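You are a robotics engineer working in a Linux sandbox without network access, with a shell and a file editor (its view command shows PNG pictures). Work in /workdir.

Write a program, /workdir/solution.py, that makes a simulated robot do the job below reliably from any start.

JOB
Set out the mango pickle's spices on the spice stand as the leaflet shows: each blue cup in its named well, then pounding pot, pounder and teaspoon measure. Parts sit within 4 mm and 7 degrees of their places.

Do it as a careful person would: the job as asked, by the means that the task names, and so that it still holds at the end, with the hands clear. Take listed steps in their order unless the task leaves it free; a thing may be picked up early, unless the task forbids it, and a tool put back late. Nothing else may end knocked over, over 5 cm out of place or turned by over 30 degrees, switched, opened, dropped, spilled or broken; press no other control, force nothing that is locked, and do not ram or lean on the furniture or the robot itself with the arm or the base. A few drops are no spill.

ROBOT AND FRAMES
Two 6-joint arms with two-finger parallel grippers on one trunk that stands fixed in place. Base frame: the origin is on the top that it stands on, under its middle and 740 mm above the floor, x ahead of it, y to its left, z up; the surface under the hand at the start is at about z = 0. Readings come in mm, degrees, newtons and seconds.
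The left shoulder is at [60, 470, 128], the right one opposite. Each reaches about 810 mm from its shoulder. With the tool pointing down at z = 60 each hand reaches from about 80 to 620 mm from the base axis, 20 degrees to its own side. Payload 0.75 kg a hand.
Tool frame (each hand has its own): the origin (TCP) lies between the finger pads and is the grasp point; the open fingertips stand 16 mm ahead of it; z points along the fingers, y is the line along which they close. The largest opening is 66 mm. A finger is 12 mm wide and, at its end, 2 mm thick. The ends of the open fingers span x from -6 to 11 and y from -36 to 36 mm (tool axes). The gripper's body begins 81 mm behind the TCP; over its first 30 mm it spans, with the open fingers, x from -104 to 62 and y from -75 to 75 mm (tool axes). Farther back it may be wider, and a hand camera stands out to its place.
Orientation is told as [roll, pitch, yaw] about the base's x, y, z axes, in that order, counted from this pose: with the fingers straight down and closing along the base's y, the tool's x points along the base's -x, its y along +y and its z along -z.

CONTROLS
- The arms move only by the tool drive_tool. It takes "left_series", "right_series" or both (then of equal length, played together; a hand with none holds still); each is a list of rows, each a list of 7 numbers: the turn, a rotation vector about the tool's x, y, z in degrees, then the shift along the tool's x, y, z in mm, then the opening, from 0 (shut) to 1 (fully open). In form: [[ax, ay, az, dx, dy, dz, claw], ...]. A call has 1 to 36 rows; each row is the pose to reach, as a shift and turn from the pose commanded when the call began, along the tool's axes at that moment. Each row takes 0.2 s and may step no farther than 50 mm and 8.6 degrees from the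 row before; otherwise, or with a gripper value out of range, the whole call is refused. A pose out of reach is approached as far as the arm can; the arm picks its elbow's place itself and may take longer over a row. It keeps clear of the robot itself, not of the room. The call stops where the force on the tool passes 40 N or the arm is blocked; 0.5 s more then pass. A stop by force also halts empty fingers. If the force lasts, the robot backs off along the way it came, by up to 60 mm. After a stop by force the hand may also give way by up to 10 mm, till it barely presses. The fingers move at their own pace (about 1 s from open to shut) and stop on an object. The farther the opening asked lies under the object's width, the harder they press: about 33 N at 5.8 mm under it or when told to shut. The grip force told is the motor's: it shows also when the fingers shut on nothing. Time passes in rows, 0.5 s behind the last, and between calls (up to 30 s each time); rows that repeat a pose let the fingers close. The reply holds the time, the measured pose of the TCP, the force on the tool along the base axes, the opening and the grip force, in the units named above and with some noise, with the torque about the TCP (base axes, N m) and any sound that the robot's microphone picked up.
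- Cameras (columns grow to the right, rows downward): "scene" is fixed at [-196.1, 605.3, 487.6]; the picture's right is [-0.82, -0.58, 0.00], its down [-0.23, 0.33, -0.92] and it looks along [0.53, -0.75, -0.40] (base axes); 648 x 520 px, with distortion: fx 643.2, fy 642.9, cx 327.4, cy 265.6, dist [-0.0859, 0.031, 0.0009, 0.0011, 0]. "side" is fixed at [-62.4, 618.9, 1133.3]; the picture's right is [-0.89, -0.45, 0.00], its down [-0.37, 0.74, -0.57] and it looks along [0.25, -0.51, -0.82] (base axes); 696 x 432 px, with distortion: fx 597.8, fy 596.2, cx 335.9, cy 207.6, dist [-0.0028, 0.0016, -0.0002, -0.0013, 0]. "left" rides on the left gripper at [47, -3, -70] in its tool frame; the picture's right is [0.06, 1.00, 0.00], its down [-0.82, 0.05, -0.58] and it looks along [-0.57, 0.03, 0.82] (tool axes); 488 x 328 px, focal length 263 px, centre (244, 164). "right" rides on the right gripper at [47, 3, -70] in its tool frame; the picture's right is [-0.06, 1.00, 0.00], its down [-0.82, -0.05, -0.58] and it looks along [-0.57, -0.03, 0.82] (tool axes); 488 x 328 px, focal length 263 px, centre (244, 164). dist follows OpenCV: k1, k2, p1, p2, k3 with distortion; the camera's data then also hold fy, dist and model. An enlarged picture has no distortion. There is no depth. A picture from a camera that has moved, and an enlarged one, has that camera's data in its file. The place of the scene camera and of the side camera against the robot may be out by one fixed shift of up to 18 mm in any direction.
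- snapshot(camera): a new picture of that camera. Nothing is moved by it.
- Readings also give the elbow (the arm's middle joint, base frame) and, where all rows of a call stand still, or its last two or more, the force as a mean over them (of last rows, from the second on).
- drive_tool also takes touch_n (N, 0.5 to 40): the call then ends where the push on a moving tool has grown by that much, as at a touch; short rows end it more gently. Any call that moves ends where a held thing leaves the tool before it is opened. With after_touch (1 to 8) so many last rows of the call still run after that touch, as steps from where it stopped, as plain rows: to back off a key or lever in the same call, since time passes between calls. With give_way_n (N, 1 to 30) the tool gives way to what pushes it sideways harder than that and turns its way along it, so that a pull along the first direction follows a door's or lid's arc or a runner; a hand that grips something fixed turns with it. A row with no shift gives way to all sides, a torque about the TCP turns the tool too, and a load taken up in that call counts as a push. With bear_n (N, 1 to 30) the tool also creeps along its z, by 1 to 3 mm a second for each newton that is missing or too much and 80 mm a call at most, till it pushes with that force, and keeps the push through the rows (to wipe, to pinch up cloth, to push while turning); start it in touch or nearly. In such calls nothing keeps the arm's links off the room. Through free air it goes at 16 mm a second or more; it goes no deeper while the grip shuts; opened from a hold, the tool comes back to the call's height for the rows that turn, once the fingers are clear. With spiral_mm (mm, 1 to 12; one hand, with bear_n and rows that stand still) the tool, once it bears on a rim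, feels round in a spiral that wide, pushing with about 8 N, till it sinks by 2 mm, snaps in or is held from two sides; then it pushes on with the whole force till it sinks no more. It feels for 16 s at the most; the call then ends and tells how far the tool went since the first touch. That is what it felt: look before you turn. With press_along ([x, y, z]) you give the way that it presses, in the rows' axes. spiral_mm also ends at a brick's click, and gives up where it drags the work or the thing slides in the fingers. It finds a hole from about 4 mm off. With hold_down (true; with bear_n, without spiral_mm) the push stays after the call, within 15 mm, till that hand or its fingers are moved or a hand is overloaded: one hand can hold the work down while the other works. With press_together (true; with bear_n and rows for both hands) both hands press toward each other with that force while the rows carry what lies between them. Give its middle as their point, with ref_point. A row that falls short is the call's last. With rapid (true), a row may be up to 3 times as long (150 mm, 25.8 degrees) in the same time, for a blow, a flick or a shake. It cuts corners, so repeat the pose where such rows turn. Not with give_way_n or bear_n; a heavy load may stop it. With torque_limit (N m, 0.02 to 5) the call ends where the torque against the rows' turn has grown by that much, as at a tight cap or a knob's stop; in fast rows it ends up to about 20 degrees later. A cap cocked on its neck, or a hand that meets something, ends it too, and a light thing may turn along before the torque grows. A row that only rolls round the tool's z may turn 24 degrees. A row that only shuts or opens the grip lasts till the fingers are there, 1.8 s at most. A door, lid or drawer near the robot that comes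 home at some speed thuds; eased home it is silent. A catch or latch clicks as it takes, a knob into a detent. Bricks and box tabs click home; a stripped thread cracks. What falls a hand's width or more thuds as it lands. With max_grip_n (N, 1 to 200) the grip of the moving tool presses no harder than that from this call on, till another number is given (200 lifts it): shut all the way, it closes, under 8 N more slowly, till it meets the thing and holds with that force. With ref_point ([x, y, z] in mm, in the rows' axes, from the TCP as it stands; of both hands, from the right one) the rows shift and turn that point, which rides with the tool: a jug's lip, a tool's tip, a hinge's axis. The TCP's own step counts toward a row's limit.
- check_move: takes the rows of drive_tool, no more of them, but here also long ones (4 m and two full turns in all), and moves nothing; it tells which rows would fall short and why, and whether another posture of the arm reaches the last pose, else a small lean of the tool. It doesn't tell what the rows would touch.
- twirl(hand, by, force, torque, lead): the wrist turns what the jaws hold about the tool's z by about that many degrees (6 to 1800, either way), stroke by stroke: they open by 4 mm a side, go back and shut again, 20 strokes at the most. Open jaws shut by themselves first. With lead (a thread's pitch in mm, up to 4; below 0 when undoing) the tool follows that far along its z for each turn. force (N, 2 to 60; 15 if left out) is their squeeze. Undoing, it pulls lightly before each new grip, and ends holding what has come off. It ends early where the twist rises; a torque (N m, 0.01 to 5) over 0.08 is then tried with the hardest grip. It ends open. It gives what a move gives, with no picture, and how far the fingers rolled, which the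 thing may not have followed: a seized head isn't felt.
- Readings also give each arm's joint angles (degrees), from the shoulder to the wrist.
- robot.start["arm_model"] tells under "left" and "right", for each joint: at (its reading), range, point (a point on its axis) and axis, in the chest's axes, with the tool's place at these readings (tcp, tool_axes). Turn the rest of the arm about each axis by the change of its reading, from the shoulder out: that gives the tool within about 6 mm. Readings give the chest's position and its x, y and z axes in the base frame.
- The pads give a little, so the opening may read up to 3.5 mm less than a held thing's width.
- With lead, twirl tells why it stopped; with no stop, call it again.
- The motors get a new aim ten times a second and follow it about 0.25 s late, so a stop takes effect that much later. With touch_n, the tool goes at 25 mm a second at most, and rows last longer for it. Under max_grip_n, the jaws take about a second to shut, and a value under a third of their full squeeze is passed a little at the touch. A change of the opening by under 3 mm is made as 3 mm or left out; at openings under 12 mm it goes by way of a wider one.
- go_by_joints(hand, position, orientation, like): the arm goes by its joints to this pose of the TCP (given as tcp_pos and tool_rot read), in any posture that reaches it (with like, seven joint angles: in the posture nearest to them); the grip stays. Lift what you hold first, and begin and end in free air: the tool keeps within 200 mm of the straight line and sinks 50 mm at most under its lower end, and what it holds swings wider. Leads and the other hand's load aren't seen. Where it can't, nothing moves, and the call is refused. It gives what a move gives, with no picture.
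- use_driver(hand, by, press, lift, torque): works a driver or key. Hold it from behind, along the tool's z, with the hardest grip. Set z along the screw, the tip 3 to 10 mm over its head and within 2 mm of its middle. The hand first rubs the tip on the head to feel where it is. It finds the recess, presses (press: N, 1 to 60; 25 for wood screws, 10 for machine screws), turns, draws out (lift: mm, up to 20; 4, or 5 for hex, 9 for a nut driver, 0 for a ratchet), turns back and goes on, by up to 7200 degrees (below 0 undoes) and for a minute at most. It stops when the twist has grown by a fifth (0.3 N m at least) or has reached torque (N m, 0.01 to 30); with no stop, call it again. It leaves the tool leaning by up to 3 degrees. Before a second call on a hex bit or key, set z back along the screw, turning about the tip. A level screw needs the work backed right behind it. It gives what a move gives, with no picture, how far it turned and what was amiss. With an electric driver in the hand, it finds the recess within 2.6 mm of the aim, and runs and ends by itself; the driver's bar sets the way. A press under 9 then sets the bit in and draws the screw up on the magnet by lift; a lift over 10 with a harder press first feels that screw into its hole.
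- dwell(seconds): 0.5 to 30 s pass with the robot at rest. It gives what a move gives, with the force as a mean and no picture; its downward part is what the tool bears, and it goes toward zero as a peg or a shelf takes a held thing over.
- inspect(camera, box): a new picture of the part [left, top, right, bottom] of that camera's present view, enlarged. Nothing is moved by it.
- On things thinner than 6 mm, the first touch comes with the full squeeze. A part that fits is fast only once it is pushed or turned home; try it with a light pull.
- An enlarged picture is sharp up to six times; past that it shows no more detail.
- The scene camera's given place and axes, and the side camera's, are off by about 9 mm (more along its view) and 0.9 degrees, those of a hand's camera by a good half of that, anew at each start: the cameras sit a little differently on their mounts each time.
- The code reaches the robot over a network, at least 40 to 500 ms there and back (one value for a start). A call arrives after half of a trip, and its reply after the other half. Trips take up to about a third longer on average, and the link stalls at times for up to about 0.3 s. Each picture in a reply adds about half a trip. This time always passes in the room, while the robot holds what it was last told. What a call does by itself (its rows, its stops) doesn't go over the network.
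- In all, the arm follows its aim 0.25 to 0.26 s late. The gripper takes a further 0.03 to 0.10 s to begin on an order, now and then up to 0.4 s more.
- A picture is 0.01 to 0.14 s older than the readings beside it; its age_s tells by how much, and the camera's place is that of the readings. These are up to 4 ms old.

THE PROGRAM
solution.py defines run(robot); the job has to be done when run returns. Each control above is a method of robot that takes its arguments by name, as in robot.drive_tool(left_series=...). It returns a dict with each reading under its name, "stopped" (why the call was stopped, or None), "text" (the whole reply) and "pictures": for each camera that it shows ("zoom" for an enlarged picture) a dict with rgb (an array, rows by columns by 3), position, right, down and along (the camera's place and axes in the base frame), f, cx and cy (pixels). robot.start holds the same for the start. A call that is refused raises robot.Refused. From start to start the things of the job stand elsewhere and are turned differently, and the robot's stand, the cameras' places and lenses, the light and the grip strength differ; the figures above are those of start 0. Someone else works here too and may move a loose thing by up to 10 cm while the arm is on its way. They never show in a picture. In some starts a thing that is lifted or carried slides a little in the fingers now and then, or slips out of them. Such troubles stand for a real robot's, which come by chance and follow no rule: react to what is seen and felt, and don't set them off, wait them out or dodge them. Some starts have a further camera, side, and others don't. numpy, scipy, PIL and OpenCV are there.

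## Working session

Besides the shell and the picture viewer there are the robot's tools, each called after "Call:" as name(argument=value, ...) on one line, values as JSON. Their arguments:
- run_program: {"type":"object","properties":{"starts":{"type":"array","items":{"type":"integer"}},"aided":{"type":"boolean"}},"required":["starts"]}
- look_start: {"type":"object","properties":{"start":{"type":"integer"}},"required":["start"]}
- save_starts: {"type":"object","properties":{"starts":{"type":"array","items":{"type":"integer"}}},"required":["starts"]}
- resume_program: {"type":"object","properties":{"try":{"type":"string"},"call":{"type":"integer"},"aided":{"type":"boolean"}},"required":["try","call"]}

Start 0 reads:
t: 0.0
left_tcp_pos: [413.3, 314.5, 228.4]
left_tool_rot: [0.6, 1.0, -0.1]
left_wrist_force: [0.0, -0.7, -0.2]
left_moment: [0.0, 0.01, -0.04]
left_gripper_width: 66.0
left_grasp_force: 0.1
left_joint angles: [23.8, 5.9, 0.0, 82.6, -0.1, 92.6, 23.6]
left_elbow: [142.0, 434.1, 419.9]
right_tcp_pos: [345.3, -66.7, 226.1]
right_tool_rot: [-1.1, 0.8, 0.5]
right_wrist_force: [-1.0, 0.0, -0.4]
right_moment: [0.01, 0.01, -0.02]
right_gripper_width: 66.0
right_grasp_force: 0.1
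right_joint angles: [54.7, 31.5, 0.0, 44.4, 0.0, 105.4, 54.2]
right_elbow: [180.0, -300.9, 353.0]
chest position: [-0.1, -0.2, 128.0]
chest axes: [[1.0, 0.0004, 0.0], [-0.0004, 1.0, 0.0], [0.0, 0.0, 1.0]]
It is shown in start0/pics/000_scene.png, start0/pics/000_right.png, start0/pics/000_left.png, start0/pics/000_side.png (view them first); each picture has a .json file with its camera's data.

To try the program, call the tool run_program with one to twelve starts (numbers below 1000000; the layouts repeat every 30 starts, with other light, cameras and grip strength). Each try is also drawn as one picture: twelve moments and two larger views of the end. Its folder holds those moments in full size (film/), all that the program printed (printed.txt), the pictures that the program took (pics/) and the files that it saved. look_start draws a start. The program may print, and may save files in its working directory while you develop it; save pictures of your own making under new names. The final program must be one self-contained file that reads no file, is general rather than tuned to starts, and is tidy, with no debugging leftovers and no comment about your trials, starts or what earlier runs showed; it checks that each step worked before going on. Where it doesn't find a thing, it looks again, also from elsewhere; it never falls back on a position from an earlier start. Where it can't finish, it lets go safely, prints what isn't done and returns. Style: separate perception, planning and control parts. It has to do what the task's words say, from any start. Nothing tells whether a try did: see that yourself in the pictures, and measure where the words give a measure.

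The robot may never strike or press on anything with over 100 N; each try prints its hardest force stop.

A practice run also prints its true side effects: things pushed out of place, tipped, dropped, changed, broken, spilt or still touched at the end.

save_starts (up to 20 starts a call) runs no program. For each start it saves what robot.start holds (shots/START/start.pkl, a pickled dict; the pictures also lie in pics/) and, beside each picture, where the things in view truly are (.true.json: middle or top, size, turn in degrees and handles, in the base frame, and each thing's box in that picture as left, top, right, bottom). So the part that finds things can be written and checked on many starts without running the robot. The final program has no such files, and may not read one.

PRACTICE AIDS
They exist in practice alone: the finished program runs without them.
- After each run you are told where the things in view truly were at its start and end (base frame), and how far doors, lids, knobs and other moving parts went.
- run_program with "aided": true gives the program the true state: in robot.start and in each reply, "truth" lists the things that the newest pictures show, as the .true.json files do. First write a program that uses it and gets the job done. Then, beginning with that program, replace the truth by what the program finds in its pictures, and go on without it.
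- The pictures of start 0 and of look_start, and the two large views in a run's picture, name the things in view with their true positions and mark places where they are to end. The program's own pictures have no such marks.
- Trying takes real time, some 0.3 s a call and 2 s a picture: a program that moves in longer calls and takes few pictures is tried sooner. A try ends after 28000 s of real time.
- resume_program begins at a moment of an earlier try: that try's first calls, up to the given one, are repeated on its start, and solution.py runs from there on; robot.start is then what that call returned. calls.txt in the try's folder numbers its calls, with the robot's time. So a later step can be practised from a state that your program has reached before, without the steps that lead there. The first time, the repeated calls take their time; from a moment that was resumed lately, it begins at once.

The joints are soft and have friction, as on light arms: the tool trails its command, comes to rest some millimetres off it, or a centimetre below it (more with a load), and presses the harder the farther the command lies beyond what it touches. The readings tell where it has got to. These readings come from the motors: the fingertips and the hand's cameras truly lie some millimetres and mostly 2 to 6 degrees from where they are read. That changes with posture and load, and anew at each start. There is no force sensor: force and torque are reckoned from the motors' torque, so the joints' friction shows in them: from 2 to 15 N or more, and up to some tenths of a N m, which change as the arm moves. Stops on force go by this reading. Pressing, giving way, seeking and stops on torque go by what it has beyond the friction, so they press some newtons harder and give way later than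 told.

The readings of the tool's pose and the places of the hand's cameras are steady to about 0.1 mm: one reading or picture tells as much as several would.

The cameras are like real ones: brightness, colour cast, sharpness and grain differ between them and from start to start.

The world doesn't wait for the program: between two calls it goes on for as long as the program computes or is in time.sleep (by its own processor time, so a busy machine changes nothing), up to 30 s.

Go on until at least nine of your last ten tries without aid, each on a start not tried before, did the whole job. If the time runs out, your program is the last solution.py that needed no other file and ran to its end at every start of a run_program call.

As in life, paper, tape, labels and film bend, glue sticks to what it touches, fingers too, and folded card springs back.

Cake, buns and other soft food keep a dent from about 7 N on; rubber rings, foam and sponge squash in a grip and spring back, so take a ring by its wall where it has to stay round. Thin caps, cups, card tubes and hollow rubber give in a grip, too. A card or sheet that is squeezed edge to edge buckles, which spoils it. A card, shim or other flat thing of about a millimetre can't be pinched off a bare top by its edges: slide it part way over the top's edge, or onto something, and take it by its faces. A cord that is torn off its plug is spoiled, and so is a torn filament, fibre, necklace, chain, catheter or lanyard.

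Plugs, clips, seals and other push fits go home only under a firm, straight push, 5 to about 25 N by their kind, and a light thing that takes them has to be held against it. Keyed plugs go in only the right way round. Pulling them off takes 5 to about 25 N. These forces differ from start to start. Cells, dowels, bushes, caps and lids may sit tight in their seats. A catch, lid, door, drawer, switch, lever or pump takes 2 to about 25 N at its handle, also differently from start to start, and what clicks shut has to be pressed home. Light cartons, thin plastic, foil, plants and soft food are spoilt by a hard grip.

```bash
cd /workdir; ls -laR . | head -60; cat start0/pics/*.json; nproc; free -g; python3 -c "import cv2, numpy, scipy; print(cv2.__version__, numpy.__version__, scipy.__version__)"; python3 --version
```

```text
.:
total 16
drwxr-xr-x  4 agent agent 4096 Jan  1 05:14 .
drwxr-xr-x 22 root  root  4096 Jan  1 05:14 ..
drwxr-xr-x  2 agent agent 4096 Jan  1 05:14 pics
drwxr-xr-x  3 agent agent 4096 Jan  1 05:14 start0

./pics:
total 8
drwxr-xr-x 2 agent agent 4096 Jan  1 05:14 .
drwxr-xr-x 4 agent agent 4096 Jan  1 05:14 ..

./start0:
total 12
drwxr-xr-x 3 agent agent 4096 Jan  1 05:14 .
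drwxr-xr-x 4 agent agent 4096 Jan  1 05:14 ..
drwxr-xr-x 2 agent agent 4096 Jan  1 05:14 pics

./start0/pics:
total 1396
drwxr-xr-x 2 agent agent   4096 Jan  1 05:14 .
drwxr-xr-x 3 agent agent   4096 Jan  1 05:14 ..
-rw-r--r-- 1 agent agent    191 Jan  1  1970 000_left.json
-rw-r--r-- 1 agent agent 170869 Jan  1  1970 000_left.png
-rw-r--r-- 1 agent agent    197 Jan  1  1970 000_right.json
-rw-r--r-- 1 agent agent 241614 Jan  1  1970 000_right.png
-rw-r--r-- 1 agent agent    272 Jan  1  1970 000_scene.json
-rw-r--r-- 1 agent agent 490839 Jan  1  1970 000_scene.png
-rw-r--r-- 1 agent agent    275 Jan  1  1970 000_side.json
-rw-r--r-- 1 agent agent 496172 Jan  1  1970 000_side.png
{"position": [366.1, 310.5, 299.4], "right": [-0.0559, 0.9984, 0.01], "down": [0.8261, 0.0406, 0.562], "along": [0.5607, 0.0398, -0.827], "f": 262.7, "cx": 244.0, "cy": 164.0, "age_s": 0.031}{"position": [298.5, -62.5, 296.9], "right": [0.0528, 0.9984, -0.0203], "down": [0.8241, -0.0321, 0.5656], "along": [0.5641, -0.0466, -0.8245], "f": 262.7, "cx": 244.0, "cy": 164.0, "age_s": 0.031}{"position": [-196.1, 605.3, 487.6], "right": [-0.8178, -0.5756, 0.0], "down": [-0.2315, 0.329, -0.9155], "along": [0.5269, -0.7487, -0.4023], "f": 643.2, "cx": 327.4, "cy": 265.6, "fy": 642.9, "dist": [-0.0859, 0.031, 0.0009, 0.0011, 0], "model": "radial", "age_s": 0.11}{"position": [-62.4, 618.9, 1133.3], "right": [-0.894, -0.448, 0.0], "down": [-0.3694, 0.7372, -0.5658], "along": [0.2535, -0.5059, -0.8245], "f": 597.8, "cx": 335.9, "cy": 207.6, "fy": 596.2, "dist": [-0.0028, 0.0016, -0.0002, -0.0013, 0], "model": "radial", "age_s": 0.076}2
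               total        used        free      shared  buff/cache   available
Mem:               3           0           3           0           0           3
Swap:              0           0           0
4.12.0 2.3.5 1.16.1
Python 3.13.15
```

View /workdir/start0/pics/000_scene.png

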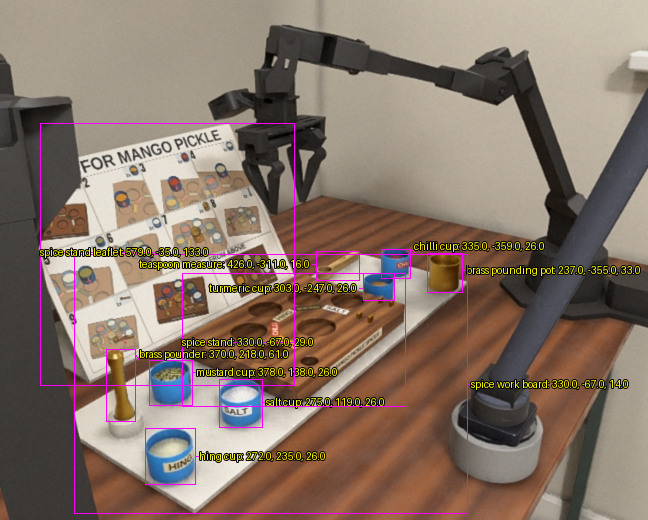

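View /workdir/start0/pics/000_right.png

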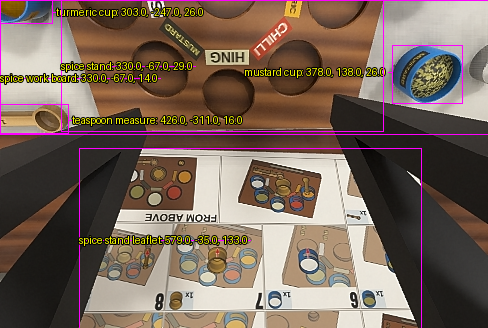

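View /workdir/start0/pics/000_left.png

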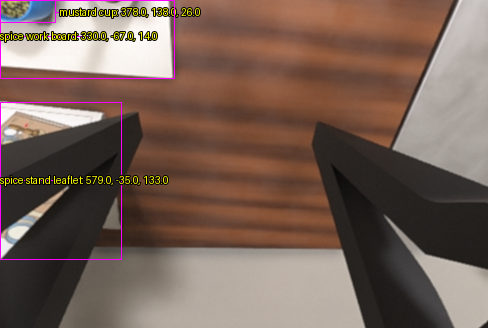

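View /workdir/start0/pics/000_side.png

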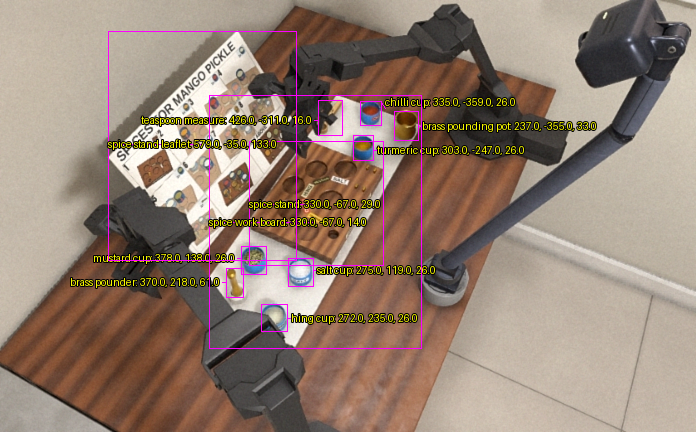

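Call:
save_starts(starts=[0,1,2,3,4,5,6,7,8,9,10,11,12,13,14,15,16,17,18,19])

```text
shots/0: start.pkl, pics/000_scene.true.json, pics/000_right.true.json, pics/000_left.true.json, pics/000_side.true.json
shots/1: start.pkl, pics/000_scene.true.json, pics/000_right.true.json, pics/000_left.true.json, pics/000_side.true.json
shots/2: start.pkl, pics/000_scene.true.json, pics/000_right.true.json, pics/000_left.true.json, pics/000_side.true.json
shots/3: start.pkl, pics/000_scene.true.json, pics/000_right.true.json, pics/000_left.true.json, pics/000_side.true.json
shots/4: start.pkl, pics/000_scene.true.json, pics/000_right.true.json, pics/000_left.true.json, pics/000_side.true.json
shots/5: start.pkl, pics/000_scene.true.json, pics/000_right.true.json, pics/000_left.true.json, pics/000_side.true.json
shots/6: start.pkl, pics/000_scene.true.json, pics/000_right.true.json, pics/000_left.true.json, pics/000_side.true.json
shots/7: start.pkl, pics/000_scene.true.json, pics/000_right.true.json, pics/000_left.true.json, pics/000_side.true.json
shots/8: start.pkl, pics/000_scene.true.json, pics/000_right.true.json, pics/000_left.true.json, pics/000_side.true.json
shots/9: start.pkl, pics/000_scene.true.json, pics/000_right.true.json, pics/000_left.true.json, pics/000_side.true.json
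shots/10: start.pkl, pics/000_scene.true.json, pics/000_right.true.json, pics/000_left.true.json, pics/000_side.true.json
shots/11: start.pkl, pics/000_scene.true.json, pics/000_right.true.json, pics/000_left.true.json, pics/000_side.true.json
shots/12: start.pkl, pics/000_scene.true.json, pics/000_right.true.json, pics/000_left.true.json, pics/000_side.true.json
shots/13: start.pkl, pics/000_scene.true.json, pics/000_right.true.json, pics/000_left.true.json, pics/000_side.true.json
shots/14: start.pkl, pics/000_scene.true.json, pics/000_right.true.json, pics/000_left.true.json, pics/000_side.true.json
shots/15: start.pkl, pics/000_scene.true.json, pics/000_right.true.json, pics/000_left.true.json, pics/000_side.true.json
shots/16: start.pkl, pics/000_scene.true.json, pics/000_right.true.json, pics/000_left.true.json, pics/000_side.true.json
shots/17: start.pkl, pics/000_scene.true.json, pics/000_right.true.json, pics/000_left.true.json, pics/000_side.true.json
shots/18: start.pkl, pics/000_scene.true.json, pics/000_right.true.json, pics/000_left.true.json, pics/000_side.true.json
shots/19: start.pkl, pics/000_scene.true.json, pics/000_right.true.json, pics/000_left.true.json, pics/000_side.true.json
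```

```bash
cd /workdir; ls shots/0 shots/0/pics; python3 -c "
import json
for c in ['scene','right','left','side']:
    d=json.load(open(f'shots/0/pics/000_{c}.true.json'))
    print(c)
    if isinstance(d,list):
        for t in d: print('  ',t)
    else: print(d)
"; python3 -c "
import pickle
d=pickle.load(open('/workdir/shots/0/start.pkl','rb'))
for k,v in d.items():
    if k=='pictures': print(k,{c:{kk:(vv.shape if kk=='rgb' else vv) for kk,vv in p.items()} for c,p in v.items()})
    else: print(k,v)
"
```

```text
shots/0:
pics
start.pkl

shots/0/pics:
000_left.json
000_left.png
000_left.true.json
000_right.json
000_right.png
000_right.true.json
000_scene.json
000_scene.png
000_scene.true.json
000_side.json
000_side.png
000_side.true.json
scene
{'time_s': 0.0, 'things': [{'name': 'turmeric cup', 'centre': [303.0, -247.0, 26.0], 'size': [50.0, 50.0, 36.0], 'yaw': 90.0, 'tilt': 0, 'foot_top_z': [8.0, 44.0], 'box': [363, 273, 394, 300]}, {'name': 'chilli cup', 'centre': [335.0, -359.0, 26.0], 'size': [50.0, 50.0, 36.0], 'yaw': -101.0, 'tilt': 0, 'foot_top_z': [8.0, 44.0], 'box': [381, 249, 410, 278]}, {'name': 'hing cup', 'centre': [272.0, 235.0, 26.0], 'size': [50.0, 50.0, 36.0], 'yaw': -101.0, 'tilt': 0, 'foot_top_z': [8.0, 44.0], 'box': [145, 428, 195, 484]}, {'name': 'mustard cup', 'centre': [378.0, 138.0, 26.0], 'size': [50.0, 50.0, 36.0], 'yaw': -19.0, 'tilt': 0, 'foot_top_z': [8.0, 44.0], 'box': [149, 360, 192, 405]}, {'name': 'salt cup', 'centre': [275.0, 119.0, 26.0], 'size': [50.0, 50.0, 36.0], 'yaw': -153.0, 'tilt': 0, 'foot_top_z': [8.0, 44.0], 'box': [219, 379, 262, 427]}, {'name': 'brass pounding pot', 'centre': [237.0, -355.0, 33.0], 'size': [56.0, 56.0, 50.0], 'yaw': -33.0, 'tilt': 0, 'foot_top_z': [8.0, 58.0], 'box': [427, 253, 462, 292]}, {'name': 'brass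 pounder', 'centre': [370.0, 218.0, 61.0], 'size': [22.0, 22.0, 106.0], 'yaw': -90.0, 'tilt': 0, 'foot_top_z': [8.0, 114.0], 'box': [106, 349, 135, 421]}, {'name': 'teaspoon measure', 'centre': [426.0, -311.0, 16.0], 'size': [119.0, 30.0, 16.0], 'yaw': -90.0, 'tilt': 0, 'foot_top_z': [8.0, 24.0], 'box': [316, 251, 359, 280]}, {'name': 'spice stand', 'centre': [330.0, -67.0, 29.0], 'size': [268.0, 204.0, 42.0], 'yaw': -90.0, 'tilt': 0, 'foot_top_z': [8.0, 50.0], 'box': [182, 273, 405, 406]}, {'name': 'spice work board', 'centre': [330.0, -67.0, 14.0], 'size': [660.0, 240.0, 28.0], 'yaw': -90.0, 'tilt': 0, 'foot_top_z': [0.0, 28.0], 'box': [74, 254, 467, 513]}, {'name': 'spice stand leaflet', 'centre': [579.0, -35.0, 133.0], 'size': [420.0, 193.0, 265.0], 'yaw': -93.0, 'tilt': 0, 'foot_top_z': [0.0, 265.0], 'box': [40, 123, 294, 385]}]}
right
{'time_s': 0.0, 'things': [{'name': 'turmeric cup', 'centre': [303.0, -247.0, 26.0], 'size': [50.0, 50.0, 36.0], 'yaw': 90.0, 'tilt': 0, 'foot_top_z': [8.0, 44.0], 'box': [0, 0, 52, 23]}, {'name': 'chilli cup', 'centre': [335.0, -359.0, 26.0], 'size': [50.0, 50.0, 36.0], 'yaw': -101.0, 'tilt': 0, 'foot_top_z': [8.0, 44.0]}, {'name': 'hing cup', 'centre': [272.0, 235.0, 26.0], 'size': [50.0, 50.0, 36.0], 'yaw': -101.0, 'tilt': 0, 'foot_top_z': [8.0, 44.0]}, {'name': 'mustard cup', 'centre': [378.0, 138.0, 26.0], 'size': [50.0, 50.0, 36.0], 'yaw': -19.0, 'tilt': 0, 'foot_top_z': [8.0, 44.0], 'box': [392, 45, 462, 103]}, {'name': 'salt cup', 'centre': [275.0, 119.0, 26.0], 'size': [50.0, 50.0, 36.0], 'yaw': -153.0, 'tilt': 0, 'foot_top_z': [8.0, 44.0]}, {'name': 'brass pounding pot', 'centre': [237.0, -355.0, 33.0], 'size': [56.0, 56.0, 50.0], 'yaw': -33.0, 'tilt': 0, 'foot_top_z': [8.0, 58.0]}, {'name': 'brass pounder', 'centre': [370.0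, 218.0, 61.0], 'size': [22.0, 22.0, 106.0], 'yaw': -90.0, 'tilt': 0, 'foot_top_z': [8.0, 114.0]}, {'name': 'teaspoon measure', 'centre': [426.0, -311.0, 16.0], 'size': [119.0, 30.0, 16.0], 'yaw': -90.0, 'tilt': 0, 'foot_top_z': [8.0, 24.0], 'box': [0, 104, 68, 133]}, {'name': 'spice stand', 'centre': [330.0, -67.0, 29.0], 'size': [268.0, 204.0, 42.0], 'yaw': -90.0, 'tilt': 0, 'foot_top_z': [8.0, 50.0], 'box': [61, 0, 383, 131]}, {'name': 'spice work board', 'centre': [330.0, -67.0, 14.0], 'size': [660.0, 240.0, 28.0], 'yaw': -90.0, 'tilt': 0, 'foot_top_z': [0.0, 28.0], 'box': [0, 0, 488, 134]}, {'name': 'spice stand leaflet', 'centre': [579.0, -35.0, 133.0], 'size': [420.0, 193.0, 265.0], 'yaw': -93.0, 'tilt': 0, 'foot_top_z': [0.0, 265.0], 'box': [79, 148, 421, 328]}]}
left
{'time_s': 0.0, 'things': [{'name': 'turmeric cup', 'centre': [303.0, -247.0, 26.0], 'size': [50.0, 50.0, 36.0], 'yaw': 90.0, 'tilt': 0, 'foot_top_z': [8.0, 44.0]}, {'name': 'chilli cup', 'centre': [335.0, -359.0, 26.0], 'size': [50.0, 50.0, 36.0], 'yaw': -101.0, 'tilt': 0, 'foot_top_z': [8.0, 44.0]}, {'name': 'hing cup', 'centre': [272.0, 235.0, 26.0], 'size': [50.0, 50.0, 36.0], 'yaw': -101.0, 'tilt': 0, 'foot_top_z': [8.0, 44.0]}, {'name': 'mustard cup', 'centre': [378.0, 138.0, 26.0], 'size': [50.0, 50.0, 36.0], 'yaw': -19.0, 'tilt': 0, 'foot_top_z': [8.0, 44.0], 'box': [0, 0, 55, 22]}, {'name': 'salt cup', 'centre': [275.0, 119.0, 26.0], 'size': [50.0, 50.0, 36.0], 'yaw': -153.0, 'tilt': 0, 'foot_top_z': [8.0, 44.0]}, {'name': 'brass pounding pot', 'centre': [237.0, -355.0, 33.0], 'size': [56.0, 56.0, 50.0], 'yaw': -33.0, 'tilt': 0, 'foot_top_z': [8.0, 58.0]}, {'name': 'brass pounder', 'centre': [370.0, 218.0, 61.0], 'size': [22.0, 22.0, 106.0], 'yaw': -90.0, 'tilt': 0, 'foot_top_z': [8.0, 114.0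]}, {'name': 'teaspoon measure', 'centre': [426.0, -311.0, 16.0], 'size': [119.0, 30.0, 16.0], 'yaw': -90.0, 'tilt': 0, 'foot_top_z': [8.0, 24.0]}, {'name': 'spice stand', 'centre': [330.0, -67.0, 29.0], 'size': [268.0, 204.0, 42.0], 'yaw': -90.0, 'tilt': 0, 'foot_top_z': [8.0, 50.0]}, {'name': 'spice work board', 'centre': [330.0, -67.0, 14.0], 'size': [660.0, 240.0, 28.0], 'yaw': -90.0, 'tilt': 0, 'foot_top_z': [0.0, 28.0], 'box': [0, 0, 174, 78]}, {'name': 'spice stand leaflet', 'centre': [579.0, -35.0, 133.0], 'size': [420.0, 193.0, 265.0], 'yaw': -93.0, 'tilt': 0, 'foot_top_z': [0.0, 265.0], 'box': [0, 102, 121, 259]}]}
side
{'time_s': 0.0, 'things': [{'name': 'turmeric cup', 'centre': [303.0, -247.0, 26.0], 'size': [50.0, 50.0, 36.0], 'yaw': 90.0, 'tilt': 0, 'foot_top_z': [8.0, 44.0], 'box': [353, 135, 373, 160]}, {'name': 'chilli cup', 'centre': [335.0, -359.0, 26.0], 'size': [50.0, 50.0, 36.0], 'yaw': -101.0, 'tilt': 0, 'foot_top_z': [8.0, 44.0], 'box': [360, 101, 381, 125]}, {'name': 'hing cup', 'centre': [272.0, 235.0, 26.0], 'size': [50.0, 50.0, 36.0], 'yaw': -101.0, 'tilt': 0, 'foot_top_z': [8.0, 44.0], 'box': [261, 304, 287, 331]}, {'name': 'mustard cup', 'centre': [378.0, 138.0, 26.0], 'size': [50.0, 50.0, 36.0], 'yaw': -19.0, 'tilt': 0, 'foot_top_z': [8.0, 44.0], 'box': [241, 246, 266, 274]}, {'name': 'salt cup', 'centre': [275.0, 119.0, 26.0], 'size': [50.0, 50.0, 36.0], 'yaw': -153.0, 'tilt': 0, 'foot_top_z': [8.0, 44.0], 'box': [288, 258, 313, 286]}, {'name': 'brass pounding pot', 'centre': [237.0, -355.0, 33.0], 'size': [56.0, 56.0, 50.0], 'yaw': -33.0, 'tilt': 0, 'foot_top_z': [8.0, 58.0], 'box': [394, 111, 418, 140]}, {'name': 'brass pounder', 'centre': [370.0, 218.0, 61.0], 'size': [22.0, 22.0, 106.0], 'yaw': -90.0, 'tilt': 0, 'foot_top_z': [8.0, 114.0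], 'box': [226, 268, 243, 297]}, {'name': 'teaspoon measure', 'centre': [426.0, -311.0, 16.0], 'size': [119.0, 30.0, 16.0], 'yaw': -90.0, 'tilt': 0, 'foot_top_z': [8.0, 24.0], 'box': [318, 100, 342, 135]}, {'name': 'spice stand', 'centre': [330.0, -67.0, 29.0], 'size': [268.0, 204.0, 42.0], 'yaw': -90.0, 'tilt': 0, 'foot_top_z': [8.0, 50.0], 'box': [249, 141, 383, 265]}, {'name': 'spice work board', 'centre': [330.0, -67.0, 14.0], 'size': [660.0, 240.0, 28.0], 'yaw': -90.0, 'tilt': 0, 'foot_top_z': [0.0, 28.0], 'box': [209, 95, 421, 348]}, {'name': 'spice stand leaflet', 'centre': [579.0, -35.0, 133.0], 'size': [420.0, 193.0, 265.0], 'yaw': -93.0, 'tilt': 0, 'foot_top_z': [0.0, 265.0], 'box': [108, 31, 296, 260]}]}
stopped None
text t: 0.0
left_tcp_pos: [413.3, 314.5, 228.4]
left_tool_rot: [0.6, 1.0, -0.1]
left_wrist_force: [0.0, -0.7, -0.2]
left_moment: [0.0, 0.01, -0.04]
left_gripper_width: 66.0
left_grasp_force: 0.1
left_joint angles: [23.8, 5.9, 0.0, 82.6, -0.1, 92.6, 23.6]
left_elbow: [142.0, 434.1, 419.9]
right_tcp_pos: [345.3, -66.7, 226.1]
right_tool_rot: [-1.1, 0.8, 0.5]
right_wrist_force: [-1.0, 0.0, -0.4]
right_moment: [0.01, 0.01, -0.02]
right_gripper_width: 66.0
right_grasp_force: 0.1
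right_joint angles: [54.7, 31.5, 0.0, 44.4, 0.0, 105.4, 54.2]
right_elbow: [180.0, -300.9, 353.0]
chest position: [-0.1, -0.2, 128.0]
chest axes: [[1.0, 0.0004, 0.0], [-0.0004, 1.0, 0.0], [0.0, 0.0, 1.0]]
t 0.0
left_tcp_pos [413.3, 314.5, 228.4]
left_tool_rot [0.6, 1.0, -0.1]
left_wrist_force [0.0, -0.7, -0.2]
left_moment [0.0, 0.01, -0.04]
left_gripper_width 66.0
left_grasp_force 0.1
left_joint angles [23.8, 5.9, 0.0, 82.6, -0.1, 92.6, 23.6]
left_elbow [142.0, 434.1, 419.9]
right_tcp_pos [345.3, -66.7, 226.1]
right_tool_rot [-1.1, 0.8, 0.5]
right_wrist_force [-1.0, 0.0, -0.4]
right_moment [0.01, 0.01, -0.02]
right_gripper_width 66.0
right_grasp_force 0.1
right_joint angles [54.7, 31.5, 0.0, 44.4, 0.0, 105.4, 54.2]
right_elbow [180.0, -300.9, 353.0]
chest position [-0.1, -0.2, 128.0]
chest axes [[1.0, 0.0004, 0.0], [-0.0004, 1.0, 0.0], [0.0, 0.0, 1.0]]
pictures {'scene': {'position': array([-196.1,  605.3,  487.6]), 'right': array([-0.8178, -0.5756,  0.    ]), 'down': array([-0.2315,  0.329 , -0.9155]), 'along': array([ 0.5269, -0.7487, -0.4023]), 'f': 643.2, 'cx': 327.4, 'cy': 265.6, 'fy': 642.9, 'dist': array([-0.0859,  0.031 ,  0.0009,  0.0011,  0.    ]), 'model': 'radial', 'age_s': 0.11, 'rgb': (520, 648, 3)}, 'right': {'position': array([298.5, -62.5, 296.9]), 'right': array([ 0.0528,  0.9984, -0.0203]), 'down': array([ 0.8241, -0.0321,  0.5656]), 'along': array([ 0.5641, -0.0466, -0.8245]), 'f': 262.7, 'cx': 244.0, 'cy': 164.0, 'age_s': 0.031, 'rgb': (328, 488, 3)}, 'left': {'position': array([366.1, 310.5, 299.4]), 'right': array([-0.0559,  0.9984,  0.01  ]), 'down': array([0.8261, 0.0406, 0.562 ]), 'along': array([ 0.5607,  0.0398, -0.827 ]), 'f': 262.7, 'cx': 244.0, 'cy': 164.0, 'age_s': 0.031, 'rgb': (328, 488, 3)}, 'side': {'position': array([ -62.4,  618.9, 1133.3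]), 'right': array([-0.894, -0.448,  0.   ]), 'down': array([-0.3694,  0.7372, -0.5658]), 'along': array([ 0.2535, -0.5059, -0.8245]), 'f': 597.8, 'cx': 335.9, 'cy': 207.6, 'fy': 596.2, 'dist': array([-0.0028,  0.0016, -0.0002, -0.0013,  0.    ]), 'model': 'radial', 'age_s': 0.076, 'rgb': (432, 696, 3)}}
arm_model {'left': {'at': [23.82, 5.95, 0.0, 82.61, -0.11, 92.59, 23.63], 'range': [[-175.0, 175.0], [-104.0, 70.0], [0.0, 0.0], [2.0, 178.0], [-175.0, 175.0], [-105.0, 126.0], [-175.0, 175.0]], 'point': [[60.0, 470.0, -48.0], [60.0, 470.0, 0.0], [60.0, 470.0, 0.0], [142.6, 433.5, 292.2], [325.5, 352.8, 297.3], [417.0, 312.4, 299.8], [415.1, 313.4, 195.1]], 'axis': [[0.0, 0.0, -1.0], [0.4039, 0.9148, 0.0], [0.0, 0.0, 0.0], [0.4039, 0.9148, 0.0], [-0.9145, 0.4037, -0.0251], [0.4038, 0.9148, 0.0019], [0.0176, -0.0098, 0.9998]], 'slides': [False, False, False, False, False, False, False], 'tcp': [413.5, 314.4, 100.1], 'tool_axes': [[-0.9999, 0.0024, 0.0169], [0.0026, 0.9999, 0.0098], [-0.0168, 0.0098, -0.9998]]}, 'right': {'at': [54.7, 31.49, 0.0, 44.42, 0.03, 105.41, 54.18], 'range': [[-175.0, 175.0], [-104.0, 70.0], [0.0, 0.0], [2.0, 178.0], [-175.0, 175.0], [-105.0, 126.0], [-175.0, 175.0]], 'point': [[60.0, -470.0, -48.0], [60.0, -470.0, 0.0], [60.0, -470.0, 0.0], [179.9, -300.7, 224.8], [292.0, -142.4, 273.4], [348.1, -63.2, 297.8], [346.6, -65.2, 193.1]], 'axis': [[0.0, 0.0, 1.0], [-0.8161, 0.5779, 0.0], [0.0, 0.0, 0.0], [-0.8161, 0.5779, 0.0], [0.5605, 0.7916, 0.2434], [-0.8162, 0.5778, 0.0005], [-0.0138, -0.0186, -0.9997]], 'slides': [False, False, False, False, False, False, False], 'tcp': [345.4, -66.9, 98.1], 'tool_axes': [[-0.9999, -0.0082, 0.0131], [-0.0085, 0.9998, -0.0185], [-0.013, -0.0186, -0.9997]]}}
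```

Call:
save_starts(starts=[20,21,22,23,24,25,26,27,28,29])

```text
shots/20: start.pkl, pics/000_scene.true.json, pics/000_right.true.json, pics/000_left.true.json, pics/000_side.true.json
shots/21: start.pkl, pics/000_scene.true.json, pics/000_right.true.json, pics/000_left.true.json, pics/000_side.true.json
shots/22: start.pkl, pics/000_scene.true.json, pics/000_right.true.json, pics/000_left.true.json, pics/000_side.true.json
shots/23: start.pkl, pics/000_scene.true.json, pics/000_right.true.json, pics/000_left.true.json, pics/000_side.true.json
shots/24: start.pkl, pics/000_scene.true.json, pics/000_right.true.json, pics/000_left.true.json, pics/000_side.true.json
shots/25: start.pkl, pics/000_scene.true.json, pics/000_right.true.json, pics/000_left.true.json, pics/000_side.true.json
shots/26: start.pkl, pics/000_scene.true.json, pics/000_right.true.json, pics/000_left.true.json, pics/000_side.true.json
shots/27: start.pkl, pics/000_scene.true.json, pics/000_right.true.json, pics/000_left.true.json, pics/000_side.true.json
shots/28: start.pkl, pics/000_scene.true.json, pics/000_right.true.json, pics/000_left.true.json, pics/000_side.true.json
shots/29: start.pkl, pics/000_scene.true.json, pics/000_right.true.json, pics/000_left.true.json, pics/000_side.true.json
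```

```bash
cd /workdir; python3 -c "
import json,pickle
for s in range(20):
    d=json.load(open(f'shots/{s}/pics/000_scene.true.json'))
    p=pickle.load(open(f'shots/{s}/start.pkl','rb'))
    print(s, list(p['pictures']), p['left_tcp_pos'],p['right_tcp_pos'], p['pictures']['scene']['position'], p['pictures']['scene']['rgb'].shape, p['pictures']['left']['rgb'].shape, p['pictures']['left']['f'],p['arm_model']['left']['point'][1])
    print('   ', '; '.join(f\"{t['name'].split()[-2][:4]}{t['name'].split()[-1][:3]} {t['centre'][0]:.0f},{t['centre'][1]:.0f},{t['centre'][2]:.0f} y{t['yaw']:.0f}\" for t in d['things']))
"
```

```text
0 ['scene', 'right', 'left', 'side'] [413.3, 314.5, 228.4] [345.3, -66.7, 226.1] [-196.1  605.3  487.6] (520, 648, 3) (328, 488, 3) 262.7 [60.0, 470.0, 0.0]
    turmcup 303,-247,26 y90; chilcup 335,-359,26 y-101; hingcup 272,235,26 y-101; mustcup 378,138,26 y-19; saltcup 275,119,26 y-153; pounpot 237,-355,33 y-33; braspou 370,218,61 y-90; teasmea 426,-311,16 y-90; spicsta 330,-67,29 y-90; workboa 330,-67,14 y-90; stanlea 579,-35,133 y-93
1 ['scene', 'right', 'left', 'side'] [313.2, 163.1, 227.8] [282.5, -54.1, 271.3] [-240.   597.2  447.8] (520, 648, 3) (328, 488, 3) 262.7 [60.0, 470.0, 0.0]
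    turmcup 258,-272,26 y-110; chilcup 335,-359,26 y-101; hingcup 284,212,26 y5; mustcup 366,140,26 y-95; saltcup 229,119,26 y-158; pounpot 388,-273,33 y140; braspou 370,218,61 y-90; teasmea 445,-366,16 y169; spicsta 330,-67,29 y-90; workboa 330,-67,14 y-90; stanlea 592,-9,133 y-95
2 ['scene', 'right', 'left', 'side'] [270.0, 229.4, 312.1] [283.9, -45.1, 264.5] [-280.5  520.4  503.9] (520, 648, 3) (328, 488, 3) 262.7 [60.0, 470.0, 0.0]
    turmcup 277,-230,26 y162; chilcup 285,-309,26 y-101; hingcup 261,261,26 y-86; mustcup 353,182,26 y-29; saltcup 208,183,26 y-74; pounpot 165,-321,33 y146; braspou 320,268,61 y-90; teasmea 376,-262,16 y-90; spicsta 280,-17,29 y-90; workboa 280,-17,14 y-90; stanlea 541,18,133 y-95
3 ['scene', 'right', 'left', 'side'] [277.8, 396.2, 337.3] [394.8, -469.3, 202.2] [-484.5  665.4  368.7] (520, 648, 3) (328, 488, 3) 262.7 [60.0, 470.0, 0.0]
    turmcup 77,-272,26 y176; chilcup 185,-309,26 y-101; hingcup 253,182,26 y-21; mustcup 294,285,26 y133; saltcup 145,275,26 y-110; pounpot 200,-222,33 y-90; braspou 220,268,61 y-90; teasmea 276,-262,16 y-90; stanlea 459,-77,133 y-88
4 ['scene', 'right', 'left', 'side'] [318.6, 438.0, 356.5] [286.4, 1.2, 225.1] [-530.2 -546.9  385.8] (520, 648, 3) (328, 488, 3) 262.7 [60.0, 470.0, 0.0]
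    turmcup 108,-222,26 y-110; chilcup 185,-309,26 y-101; hingcup 292,244,26 y-129; mustcup 217,192,26 y-177; saltcup 110,229,26 y-157; pounpot 83,-298,33 y-176; braspou 220,268,61 y-90; teasmea 256,-244,16 y90; stanlea 436,-45,133 y-95; spicsta 180,-17,29 y-90; workboa 180,-17,14 y-90
5 ['scene', 'right', 'left', 'side'] [326.0, 345.7, 280.8] [394.8, -469.8, 202.2] [-667.6  863.1  593.7] (520, 648, 3) (328, 488, 3) 262.7 [60.0, 470.0, 0.0]
    turmcup 70,-246,26 y-168; chilcup 165,-300,26 y72; hingcup 88,289,26 y-126; mustcup 238,183,26 y-128; saltcup 121,184,26 y-97; pounpot 159,-209,33 y-73; braspou 220,268,61 y-90; teasmea 276,-262,16 y-90; stanlea 452,-72,133 y-92
6 ['scene', 'right', 'left', 'side'] [349.7, 229.0, 228.2] [343.6, -77.4, 226.0] [-206.1  618.3  487.5] (520, 648, 3) (328, 488, 3) 262.7 [60.0, 470.0, 0.0]
    turmcup 219,-279,26 y-35; chilcup 282,-372,26 y-12; hingcup 263,235,26 y133; mustcup 375,148,26 y77; saltcup 258,133,26 y-74; pounpot 353,-295,33 y88; braspou 370,218,61 y-90; teasmea 425,-354,16 y81; spicsta 330,-67,29 y-90; workboa 330,-67,14 y-90; stanlea 575,-154,133 y-89
7 ['scene', 'right', 'left', 'side'] [290.5, 389.9, 299.6] [394.5, -469.8, 202.3] [-499.5  641.   381.3] (520, 648, 3) (328, 488, 3) 262.7 [60.0, 470.0, 0.0]
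    turmcup 81,-286,26 y-136; chilcup 185,-309,26 y-101; hingcup 81,287,26 y-91; mustcup 192,183,26 y-83; saltcup 108,183,26 y-74; pounpot 197,-239,33 y2; braspou 220,268,61 y-90; teasmea 276,-262,16 y-90; stanlea 455,-104,133 y-94
8 ['scene', 'right', 'left', 'side'] [276.4, 315.8, 339.8] [394.5, -470.3, 202.1] [ 487.9 1093.2  384.4] (520, 648, 3) (328, 488, 3) 262.7 [60.0, 470.0, 0.0]
    turmcup 120,-204,26 y-33; chilcup 146,-314,26 y5; hingcup 338,281,26 y-75; mustcup 287,198,26 y84; saltcup 209,182,26 y-112; pounpot 210,-233,33 y-9; braspou 270,268,61 y-90; teasmea 292,-316,16 y-17; stanlea 495,37,133 y-89
9 ['scene', 'right', 'left', 'side'] [317.3, 155.9, 264.7] [330.7, -120.6, 226.9] [-248.   520.7  514.2] (520, 648, 3) (328, 488, 3) 262.7 [60.0, 470.0, 0.0]
    turmcup 306,-272,26 y110; chilcup 236,-362,26 y20; hingcup 444,231,26 y-18; mustcup 327,136,26 y156; saltcup 231,142,26 y-128; pounpot 349,-364,33 y-78; braspou 370,218,61 y-90; teasmea 426,-311,16 y-90; spicsta 330,-67,29 y-90; workboa 330,-67,14 y-90; stanlea 587,-113,133 y-89
10 ['scene', 'right', 'left', 'side'] [291.9, 359.3, 286.7] [395.1, -470.2, 202.3] [-431.2  634.   490.4] (520, 648, 3) (328, 488, 3) 262.7 [60.0, 470.0, 0.0]
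    turmcup 69,-246,26 y-108; chilcup 219,-321,26 y10; hingcup 68,267,26 y-1; mustcup 243,184,26 y35; saltcup 108,183,26 y-74; pounpot 200,-222,33 y-90; braspou 220,268,61 y-90; teasmea 276,-262,16 y-90; stanlea 447,-76,133 y-97
11 ['scene', 'right', 'left', 'side'] [350.3, 390.0, 261.9] [394.6, -469.4, 202.1] [-538.8  981.9  632.5] (520, 648, 3) (328, 488, 3) 262.7 [60.0, 470.0, 0.0]
    turmcup 101,-278,26 y-135; chilcup 204,-300,26 y-170; hingcup 70,268,26 y-115; mustcup 235,193,26 y72; saltcup 75,181,26 y120; pounpot 200,-222,33 y-90; braspou 220,268,61 y-90; teasmea 276,-262,16 y-90
12 ['scene', 'right', 'left', 'side'] [292.0, 300.2, 331.6] [394.3, -469.4, 201.9] [-488.7  518.4  449.1] (520, 648, 3) (328, 488, 3) 262.7 [60.0, 470.0, 0.0]
    turmcup 93,-280,26 y-136; chilcup 76,-197,26 y22; hingcup 103,244,26 y-77; mustcup 222,183,26 y45; saltcup 124,173,26 y95; pounpot 187,-303,33 y126; braspou 220,268,61 y-90; teasmea 276,-262,16 y-90; stanlea 435,90,133 y-89
13 ['scene', 'right', 'left', 'side'] [297.5, 404.0, 349.2] [394.8, -469.1, 202.4] [-696.3  886.5  554.2] (520, 648, 3) (328, 488, 3) 262.7 [60.0, 470.0, 0.0]
    turmcup 101,-292,26 y59; chilcup 185,-309,26 y-101; hingcup 108,268,26 y-92; mustcup 229,192,26 y-28; saltcup 108,183,26 y-74; pounpot 200,-222,33 y-90; braspou 220,268,61 y-90; teasmea 276,-262,16 y-90
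14 ['scene', 'right', 'left', 'side'] [298.0, 191.8, 300.1] [339.5, -92.9, 248.4] [-532.   749.1  584.6] (520, 648, 3) (328, 488, 3) 262.7 [60.0, 470.0, 0.0]
    turmcup 214,-259,26 y-57; chilcup 274,-355,26 y-169; hingcup 343,137,26 y-116; mustcup 437,226,26 y108; saltcup 258,133,26 y-74; pounpot 350,-272,33 y-90; braspou 370,218,61 y-90; teasmea 426,-312,16 y-90; spicsta 330,-67,29 y-90; workboa 330,-67,14 y-90; stanlea 591,50,133 y-92
15 ['scene', 'right', 'left', 'side'] [320.4, 485.3, 279.3] [394.6, -469.6, 202.0] [-1127.8  2311.8  1279.8] (520, 648, 3) (328, 488, 3) 262.7 [60.0, 470.0, 0.0]
    turmcup 76,-271,26 y-162; chilcup 205,-302,26 y19; hingcup 54,273,25 y56; mustcup 156,185,26 y107; saltcup 79,188,26 y-164; pounpot 200,-222,33 y-90; braspou 220,268,61 y-90; teasmea 277,-271,16 y-90
16 ['scene', 'right', 'left', 'side'] [402.5, 438.0, 286.3] [394.8, -470.1, 202.2] [321.4 910.  374.2] (520, 648, 3) (328, 488, 3) 262.7 [60.0, 470.0, 0.0]
    turmcup 67,-248,26 y-176; chilcup 144,-318,26 y-167; hingcup 276,281,26 y108; mustcup 80,268,26 y-26; saltcup 93,162,26 y103; pounpot 208,-243,33 y-79; braspou 220,268,61 y-90; teasmea 276,-262,16 y-90; stanlea 450,-92,133 y-90
17 ['scene', 'right', 'left', 'side'] [332.3, 254.9, 269.0] [284.1, -43.2, 249.8] [-212.2  622.9  512.6] (520, 648, 3) (328, 488, 3) 262.7 [60.0, 470.0, 0.0]
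    turmcup 219,-267,26 y120; chilcup 224,-355,26 y86; hingcup 253,234,26 y-56; mustcup 342,133,26 y-83; saltcup 237,131,26 y109; pounpot 315,-308,33 y-68; braspou 370,218,61 y-90; teasmea 449,-360,16 y-157; spicsta 330,-67,29 y-90; workboa 330,-67,14 y-90; stanlea 586,-40,133 y-92
18 ['scene', 'right', 'left', 'side'] [295.1, 377.0, 358.0] [394.3, -470.1, 202.1] [-340.1  713.9  494.9] (520, 648, 3) (328, 488, 3) 262.7 [60.0, 470.0, 0.0]
    turmcup 63,-308,26 y160; chilcup 208,-299,26 y-49; hingcup 88,264,26 y31; mustcup 192,183,26 y-83; saltcup 108,183,26 y-74; pounpot 74,-210,33 y67; braspou 220,268,61 y-90; teasmea 276,-262,16 y-90
19 ['scene', 'right', 'left', 'side'] [363.9, 422.3, 262.8] [394.7, -469.3, 202.4] [-521.  -625.7  580. ] (520, 648, 3) (328, 488, 3) 262.7 [60.0, 470.0, 0.0]
    turmcup 69,-311,26 y58; chilcup 185,-309,26 y-101; hingcup 108,268,26 y-92; mustcup 236,208,26 y88; saltcup 108,183,26 y-74; pounpot 160,-217,33 y36; braspou 220,268,61 y-90; teasmea 276,-262,16 y-90; stanlea 440,86,133 y-94
```

```bash
cd /workdir; mkdir -p view; cat > summary.py <<'E'
import json,pickle
for s in range(30):
    allt={}
    for c in ['scene','side','left','right']:
        try: d=json.load(open(f'shots/{s}/pics/000_{c}.true.json'))
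        except: continue
        for t in d['things']: allt[t['name']]=t
    p=pickle.load(open(f'shots/{s}/start.pkl','rb'))
    print(s, len(p['pictures']), p['pictures']['scene']['position'],p['pictures']['scene']['f'], p['pictures'].get('side',{}).get('position'),p['pictures'].get('side',{}).get('f'))
    print('   ', '; '.join(f"{t['name'].split()[-2][:4]}{t['name'].split()[-1][:3]} {t['centre'][0]:.0f},{t['centre'][1]:.0f} y{t['yaw']:.0f}" for t in allt.values() if s>=20 or 'spice' in t['name']), {n:t['size'] for n,t in allt.items() if 'leaf' in n})
E
python3 summary.py
python3 -c "
import cv2,numpy as np
for cam,nm in (('scene','a'),('side','b')):
  for k in range(2):
    ims=[]
    for s in range(k*15,k*15+15):
        im=cv2.imread(f'shots/{s}/pics/000_{cam}.png')
        im=cv2.resize(im,(400,320 if cam=='scene' else 248),interpolation=cv2.INTER_AREA)
        cv2.putText(im,str(s),(5,20),0,0.7,(0,0,255),2); ims.append(im)
    cv2.imwrite(f'view/m_{cam}{k}.jpg',np.vstack([np.hstack(ims[i*5:i*5+5]) for i in range(3)]))
"
```

```text
0 4 [-196.1  605.3  487.6] 643.2 [ -62.4  618.9 1133.3] 597.8
    spicsta 330,-67 y-90; workboa 330,-67 y-90; stanlea 579,-35 y-93 {'spice stand leaflet': [420.0, 193.0, 265.0]}
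1 4 [-240.   597.2  447.8] 643.2 [133.6 447.4 876.8] 597.8
    spicsta 330,-67 y-90; workboa 330,-67 y-90; stanlea 592,-9 y-95 {'spice stand leaflet': [420.0, 193.0, 265.0]}
2 4 [-280.5  520.4  503.9] 643.2 [510.1 574.9 615.3] 554.3
    spicsta 280,-17 y-90; workboa 280,-17 y-90; stanlea 541,18 y-95 {'spice stand leaflet': [420.0, 193.0, 265.0]}
3 4 [-484.5  665.4  368.7] 615.8 [-278.5 -508.1  904.9] 482.0
    stanlea 459,-77 y-88 {'spice stand leaflet': [420.0, 193.0, 265.0]}
4 4 [-530.2 -546.9  385.8] 574.0 [-324.   632.8  717.1] 578.6
    stanlea 436,-45 y-95; spicsta 180,-17 y-90; workboa 180,-17 y-90 {'spice stand leaflet': [420.0, 193.0, 265.0]}
5 4 [-667.6  863.1  593.7] 643.2 [-200.8  535.6  824.6] 484.6
    stanlea 452,-72 y-92 {'spice stand leaflet': [420.0, 193.0, 265.0]}
6 4 [-206.1  618.3  487.5] 643.2 [-226.8 -651.8  651.5] 597.1
    spicsta 330,-67 y-90; workboa 330,-67 y-90; stanlea 575,-154 y-89 {'spice stand leaflet': [420.0, 193.0, 265.0]}
7 4 [-499.5  641.   381.3] 617.2 [-445.4  598.8 1159.8] 597.8
    stanlea 455,-104 y-94 {'spice stand leaflet': [420.0, 193.0, 265.0]}
8 4 [ 487.9 1093.2  384.4] 643.2 [-305.7 -588.6  777.4] 567.4
    stanlea 495,37 y-89 {'spice stand leaflet': [420.0, 193.0, 265.0]}
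9 4 [-248.   520.7  514.2] 619.1 [491.  609.7 591.3] 501.8
    spicsta 330,-67 y-90; workboa 330,-67 y-90; stanlea 587,-113 y-89 {'spice stand leaflet': [420.0, 193.0, 265.0]}
10 4 [-431.2  634.   490.4] 610.7 [-410.  -553.1  776.7] 597.8
    stanlea 447,-76 y-97 {'spice stand leaflet': [420.0, 193.0, 265.0]}
11 4 [-538.8  981.9  632.5] 643.2 [-215.1 -578.9  886.7] 536.0
     {}
12 4 [-488.7  518.4  449.1] 513.6 [-274.9 -547.5  849.1] 521.3
    stanlea 435,90 y-89 {'spice stand leaflet': [420.0, 193.0, 265.0]}
13 4 [-696.3  886.5  554.2] 643.2 [-134.7  485.1  927.2] 472.5
     {}
14 4 [-532.   749.1  584.6] 643.2 [-315.  -670.4 1048. ] 597.8
    spicsta 330,-67 y-90; workboa 330,-67 y-90; stanlea 591,50 y-92 {'spice stand leaflet': [420.0, 193.0, 265.0]}
15 4 [-1127.8  2311.8  1279.8] 643.2 [-438.8  584.1  773.5] 552.9
     {}
16 4 [321.4 910.  374.2] 643.2 [-411.1  622.8  699.9] 597.8
    stanlea 450,-92 y-90 {'spice stand leaflet': [420.0, 193.0, 265.0]}
17 4 [-212.2  622.9  512.6] 643.2 [ -16.1 -592.9  852.2] 539.9
    spicsta 330,-67 y-90; workboa 330,-67 y-90; stanlea 586,-40 y-92 {'spice stand leaflet': [420.0, 193.0, 265.0]}
18 4 [-340.1  713.9  494.9] 629.8 [-407.1 -573.8  769.5] 525.9
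     {}
19 4 [-521.  -625.7  580. ] 480.9 [-289.   629.5 1249.2] 597.8
    stanlea 440,86 y-94 {'spice stand leaflet': [420.0, 193.0, 265.0]}
20 4 [-489.   587.5  446. ] 484.5 [-296.6 -410.3  859.5] 428.2
    turmcup 66,-316 y-142; chilcup 154,-305 y-156; hingcup 296,276 y-139; mustcup 192,183 y-83; saltcup 75,164 y-153; pounpot 200,-222 y-90; braspou 220,268 y-90; teasmea 276,-262 y-90; stanlea 452,-13 y-91; spicsta 180,-17 y-90; workboa 180,-17 y-90 {'spice stand leaflet': [420.0, 193.0, 265.0]}
21 4 [-915.8 1157.5  866.3] 643.2 [-432.9  511.6 1249.5] 597.8
    turmcup 101,-245 y76; chilcup 185,-309 y-101; hingcup 77,282 y113; mustcup 257,194 y-51; saltcup 131,179 y28; pounpot 200,-222 y-90; braspou 220,268 y-90; teasmea 297,-314 y-178 {}
22 4 [-398.2  710.6  409.4] 517.1 [-319.4  397.1  897.1] 526.1
    turmcup 109,-308 y93; chilcup 216,-291 y-92; hingcup 108,268 y-92; mustcup 262,202 y137; saltcup 76,178 y165; pounpot 141,-214 y-16; braspou 220,268 y-90; teasmea 276,-262 y-90 {}
23 4 [206.4 857.2 426.3] 566.8 [-202.   487.1  886.7] 579.6
    turmcup 200,-314 y14; chilcup 111,-309 y156; hingcup 211,206 y28; mustcup 296,277 y74; saltcup 108,183 y-74; pounpot 200,-222 y-90; braspou 220,268 y-90; teasmea 276,-262 y-90; stanlea 438,-137 y-85 {'spice stand leaflet': [420.0, 193.0, 265.0]}
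24 4 [-410.8  447.7  448.3] 515.4 [ 134.4  891.7 1455.4] 597.8
    turmcup 172,-353 y-112; chilcup 245,-342 y-5; hingcup 244,230 y-96; mustcup 379,226 y-106; saltcup 172,125 y175; pounpot 220,-272 y173; braspou 320,218 y-90; teasmea 376,-312 y-90; spicsta 280,-67 y-90; workboa 280,-67 y-90; stanlea 559,-86 y-86 {'spice stand leaflet': [420.0, 193.0, 265.0]}
25 4 [-406.6  679.6  558.7] 643.2 [-316.7 -520.6  877.8] 490.0
    turmcup 91,-230 y-45; chilcup 234,-300 y27; hingcup 108,268 y-92; mustcup 291,239 y92; saltcup 77,159 y-169; pounpot 258,-217 y-21; braspou 220,268 y-90; teasmea 74,-314 y-11 {}
26 4 [323.2 825.5 389.1] 643.2 [-25.5 543.8 856.4] 597.8
    turmcup 173,-313 y-129; chilcup 80,-308 y-57; hingcup 132,264 y-38; mustcup 289,256 y-143; saltcup 108,183 y-74; pounpot 131,-223 y61; braspou 220,268 y-90; teasmea 276,-261 y-90; stanlea 465,-6 y-92; spicsta 180,-17 y-90; workboa 180,-17 y-90 {'spice stand leaflet': [420.0, 193.0, 265.0]}
27 4 [129.1 750.7 381.2] 643.2 [  74.8  -76.  1031.4] 516.7
    turmcup 233,-261 y-68; chilcup 295,-361 y169; hingcup 258,218 y-92; mustcup 372,150 y-97; saltcup 294,132 y74; pounpot 422,-274 y126; braspou 370,218 y-90; teasmea 425,-361 y-4; spicsta 330,-67 y-90; workboa 330,-67 y-90; stanlea 580,-92 y-92 {'spice stand leaflet': [420.0, 193.0, 265.0]}
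28 4 [-319.7  462.3  508. ] 596.3 [608.5 568.3 595.5] 597.8
    turmcup 233,-276 y-84; chilcup 240,-361 y-158; hingcup 242,227 y99; mustcup 342,133 y-83; saltcup 258,133 y-74; pounpot 350,-272 y-90; braspou 370,218 y-90; teasmea 426,-336 y-91; spicsta 330,-67 y-90; workboa 330,-67 y-90; stanlea 601,-141 y-88 {'spice stand leaflet': [420.0, 193.0, 265.0]}
29 4 [ 67.  773.5 402.9] 623.1 [-302.8 -525.4  714.8] 489.2
    turmcup 71,-243 y-34; chilcup 80,-324 y-74; hingcup 157,182 y-94; mustcup 294,282 y-87; saltcup 268,207 y-28; pounpot 163,-315 y-169; braspou 220,268 y-90; teasmea 276,-261 y-90; stanlea 445,-56 y-97; spicsta 180,-17 y-90; workboa 180,-17 y-90 {'spice stand leaflet': [420.0, 193.0, 265.0]}
```

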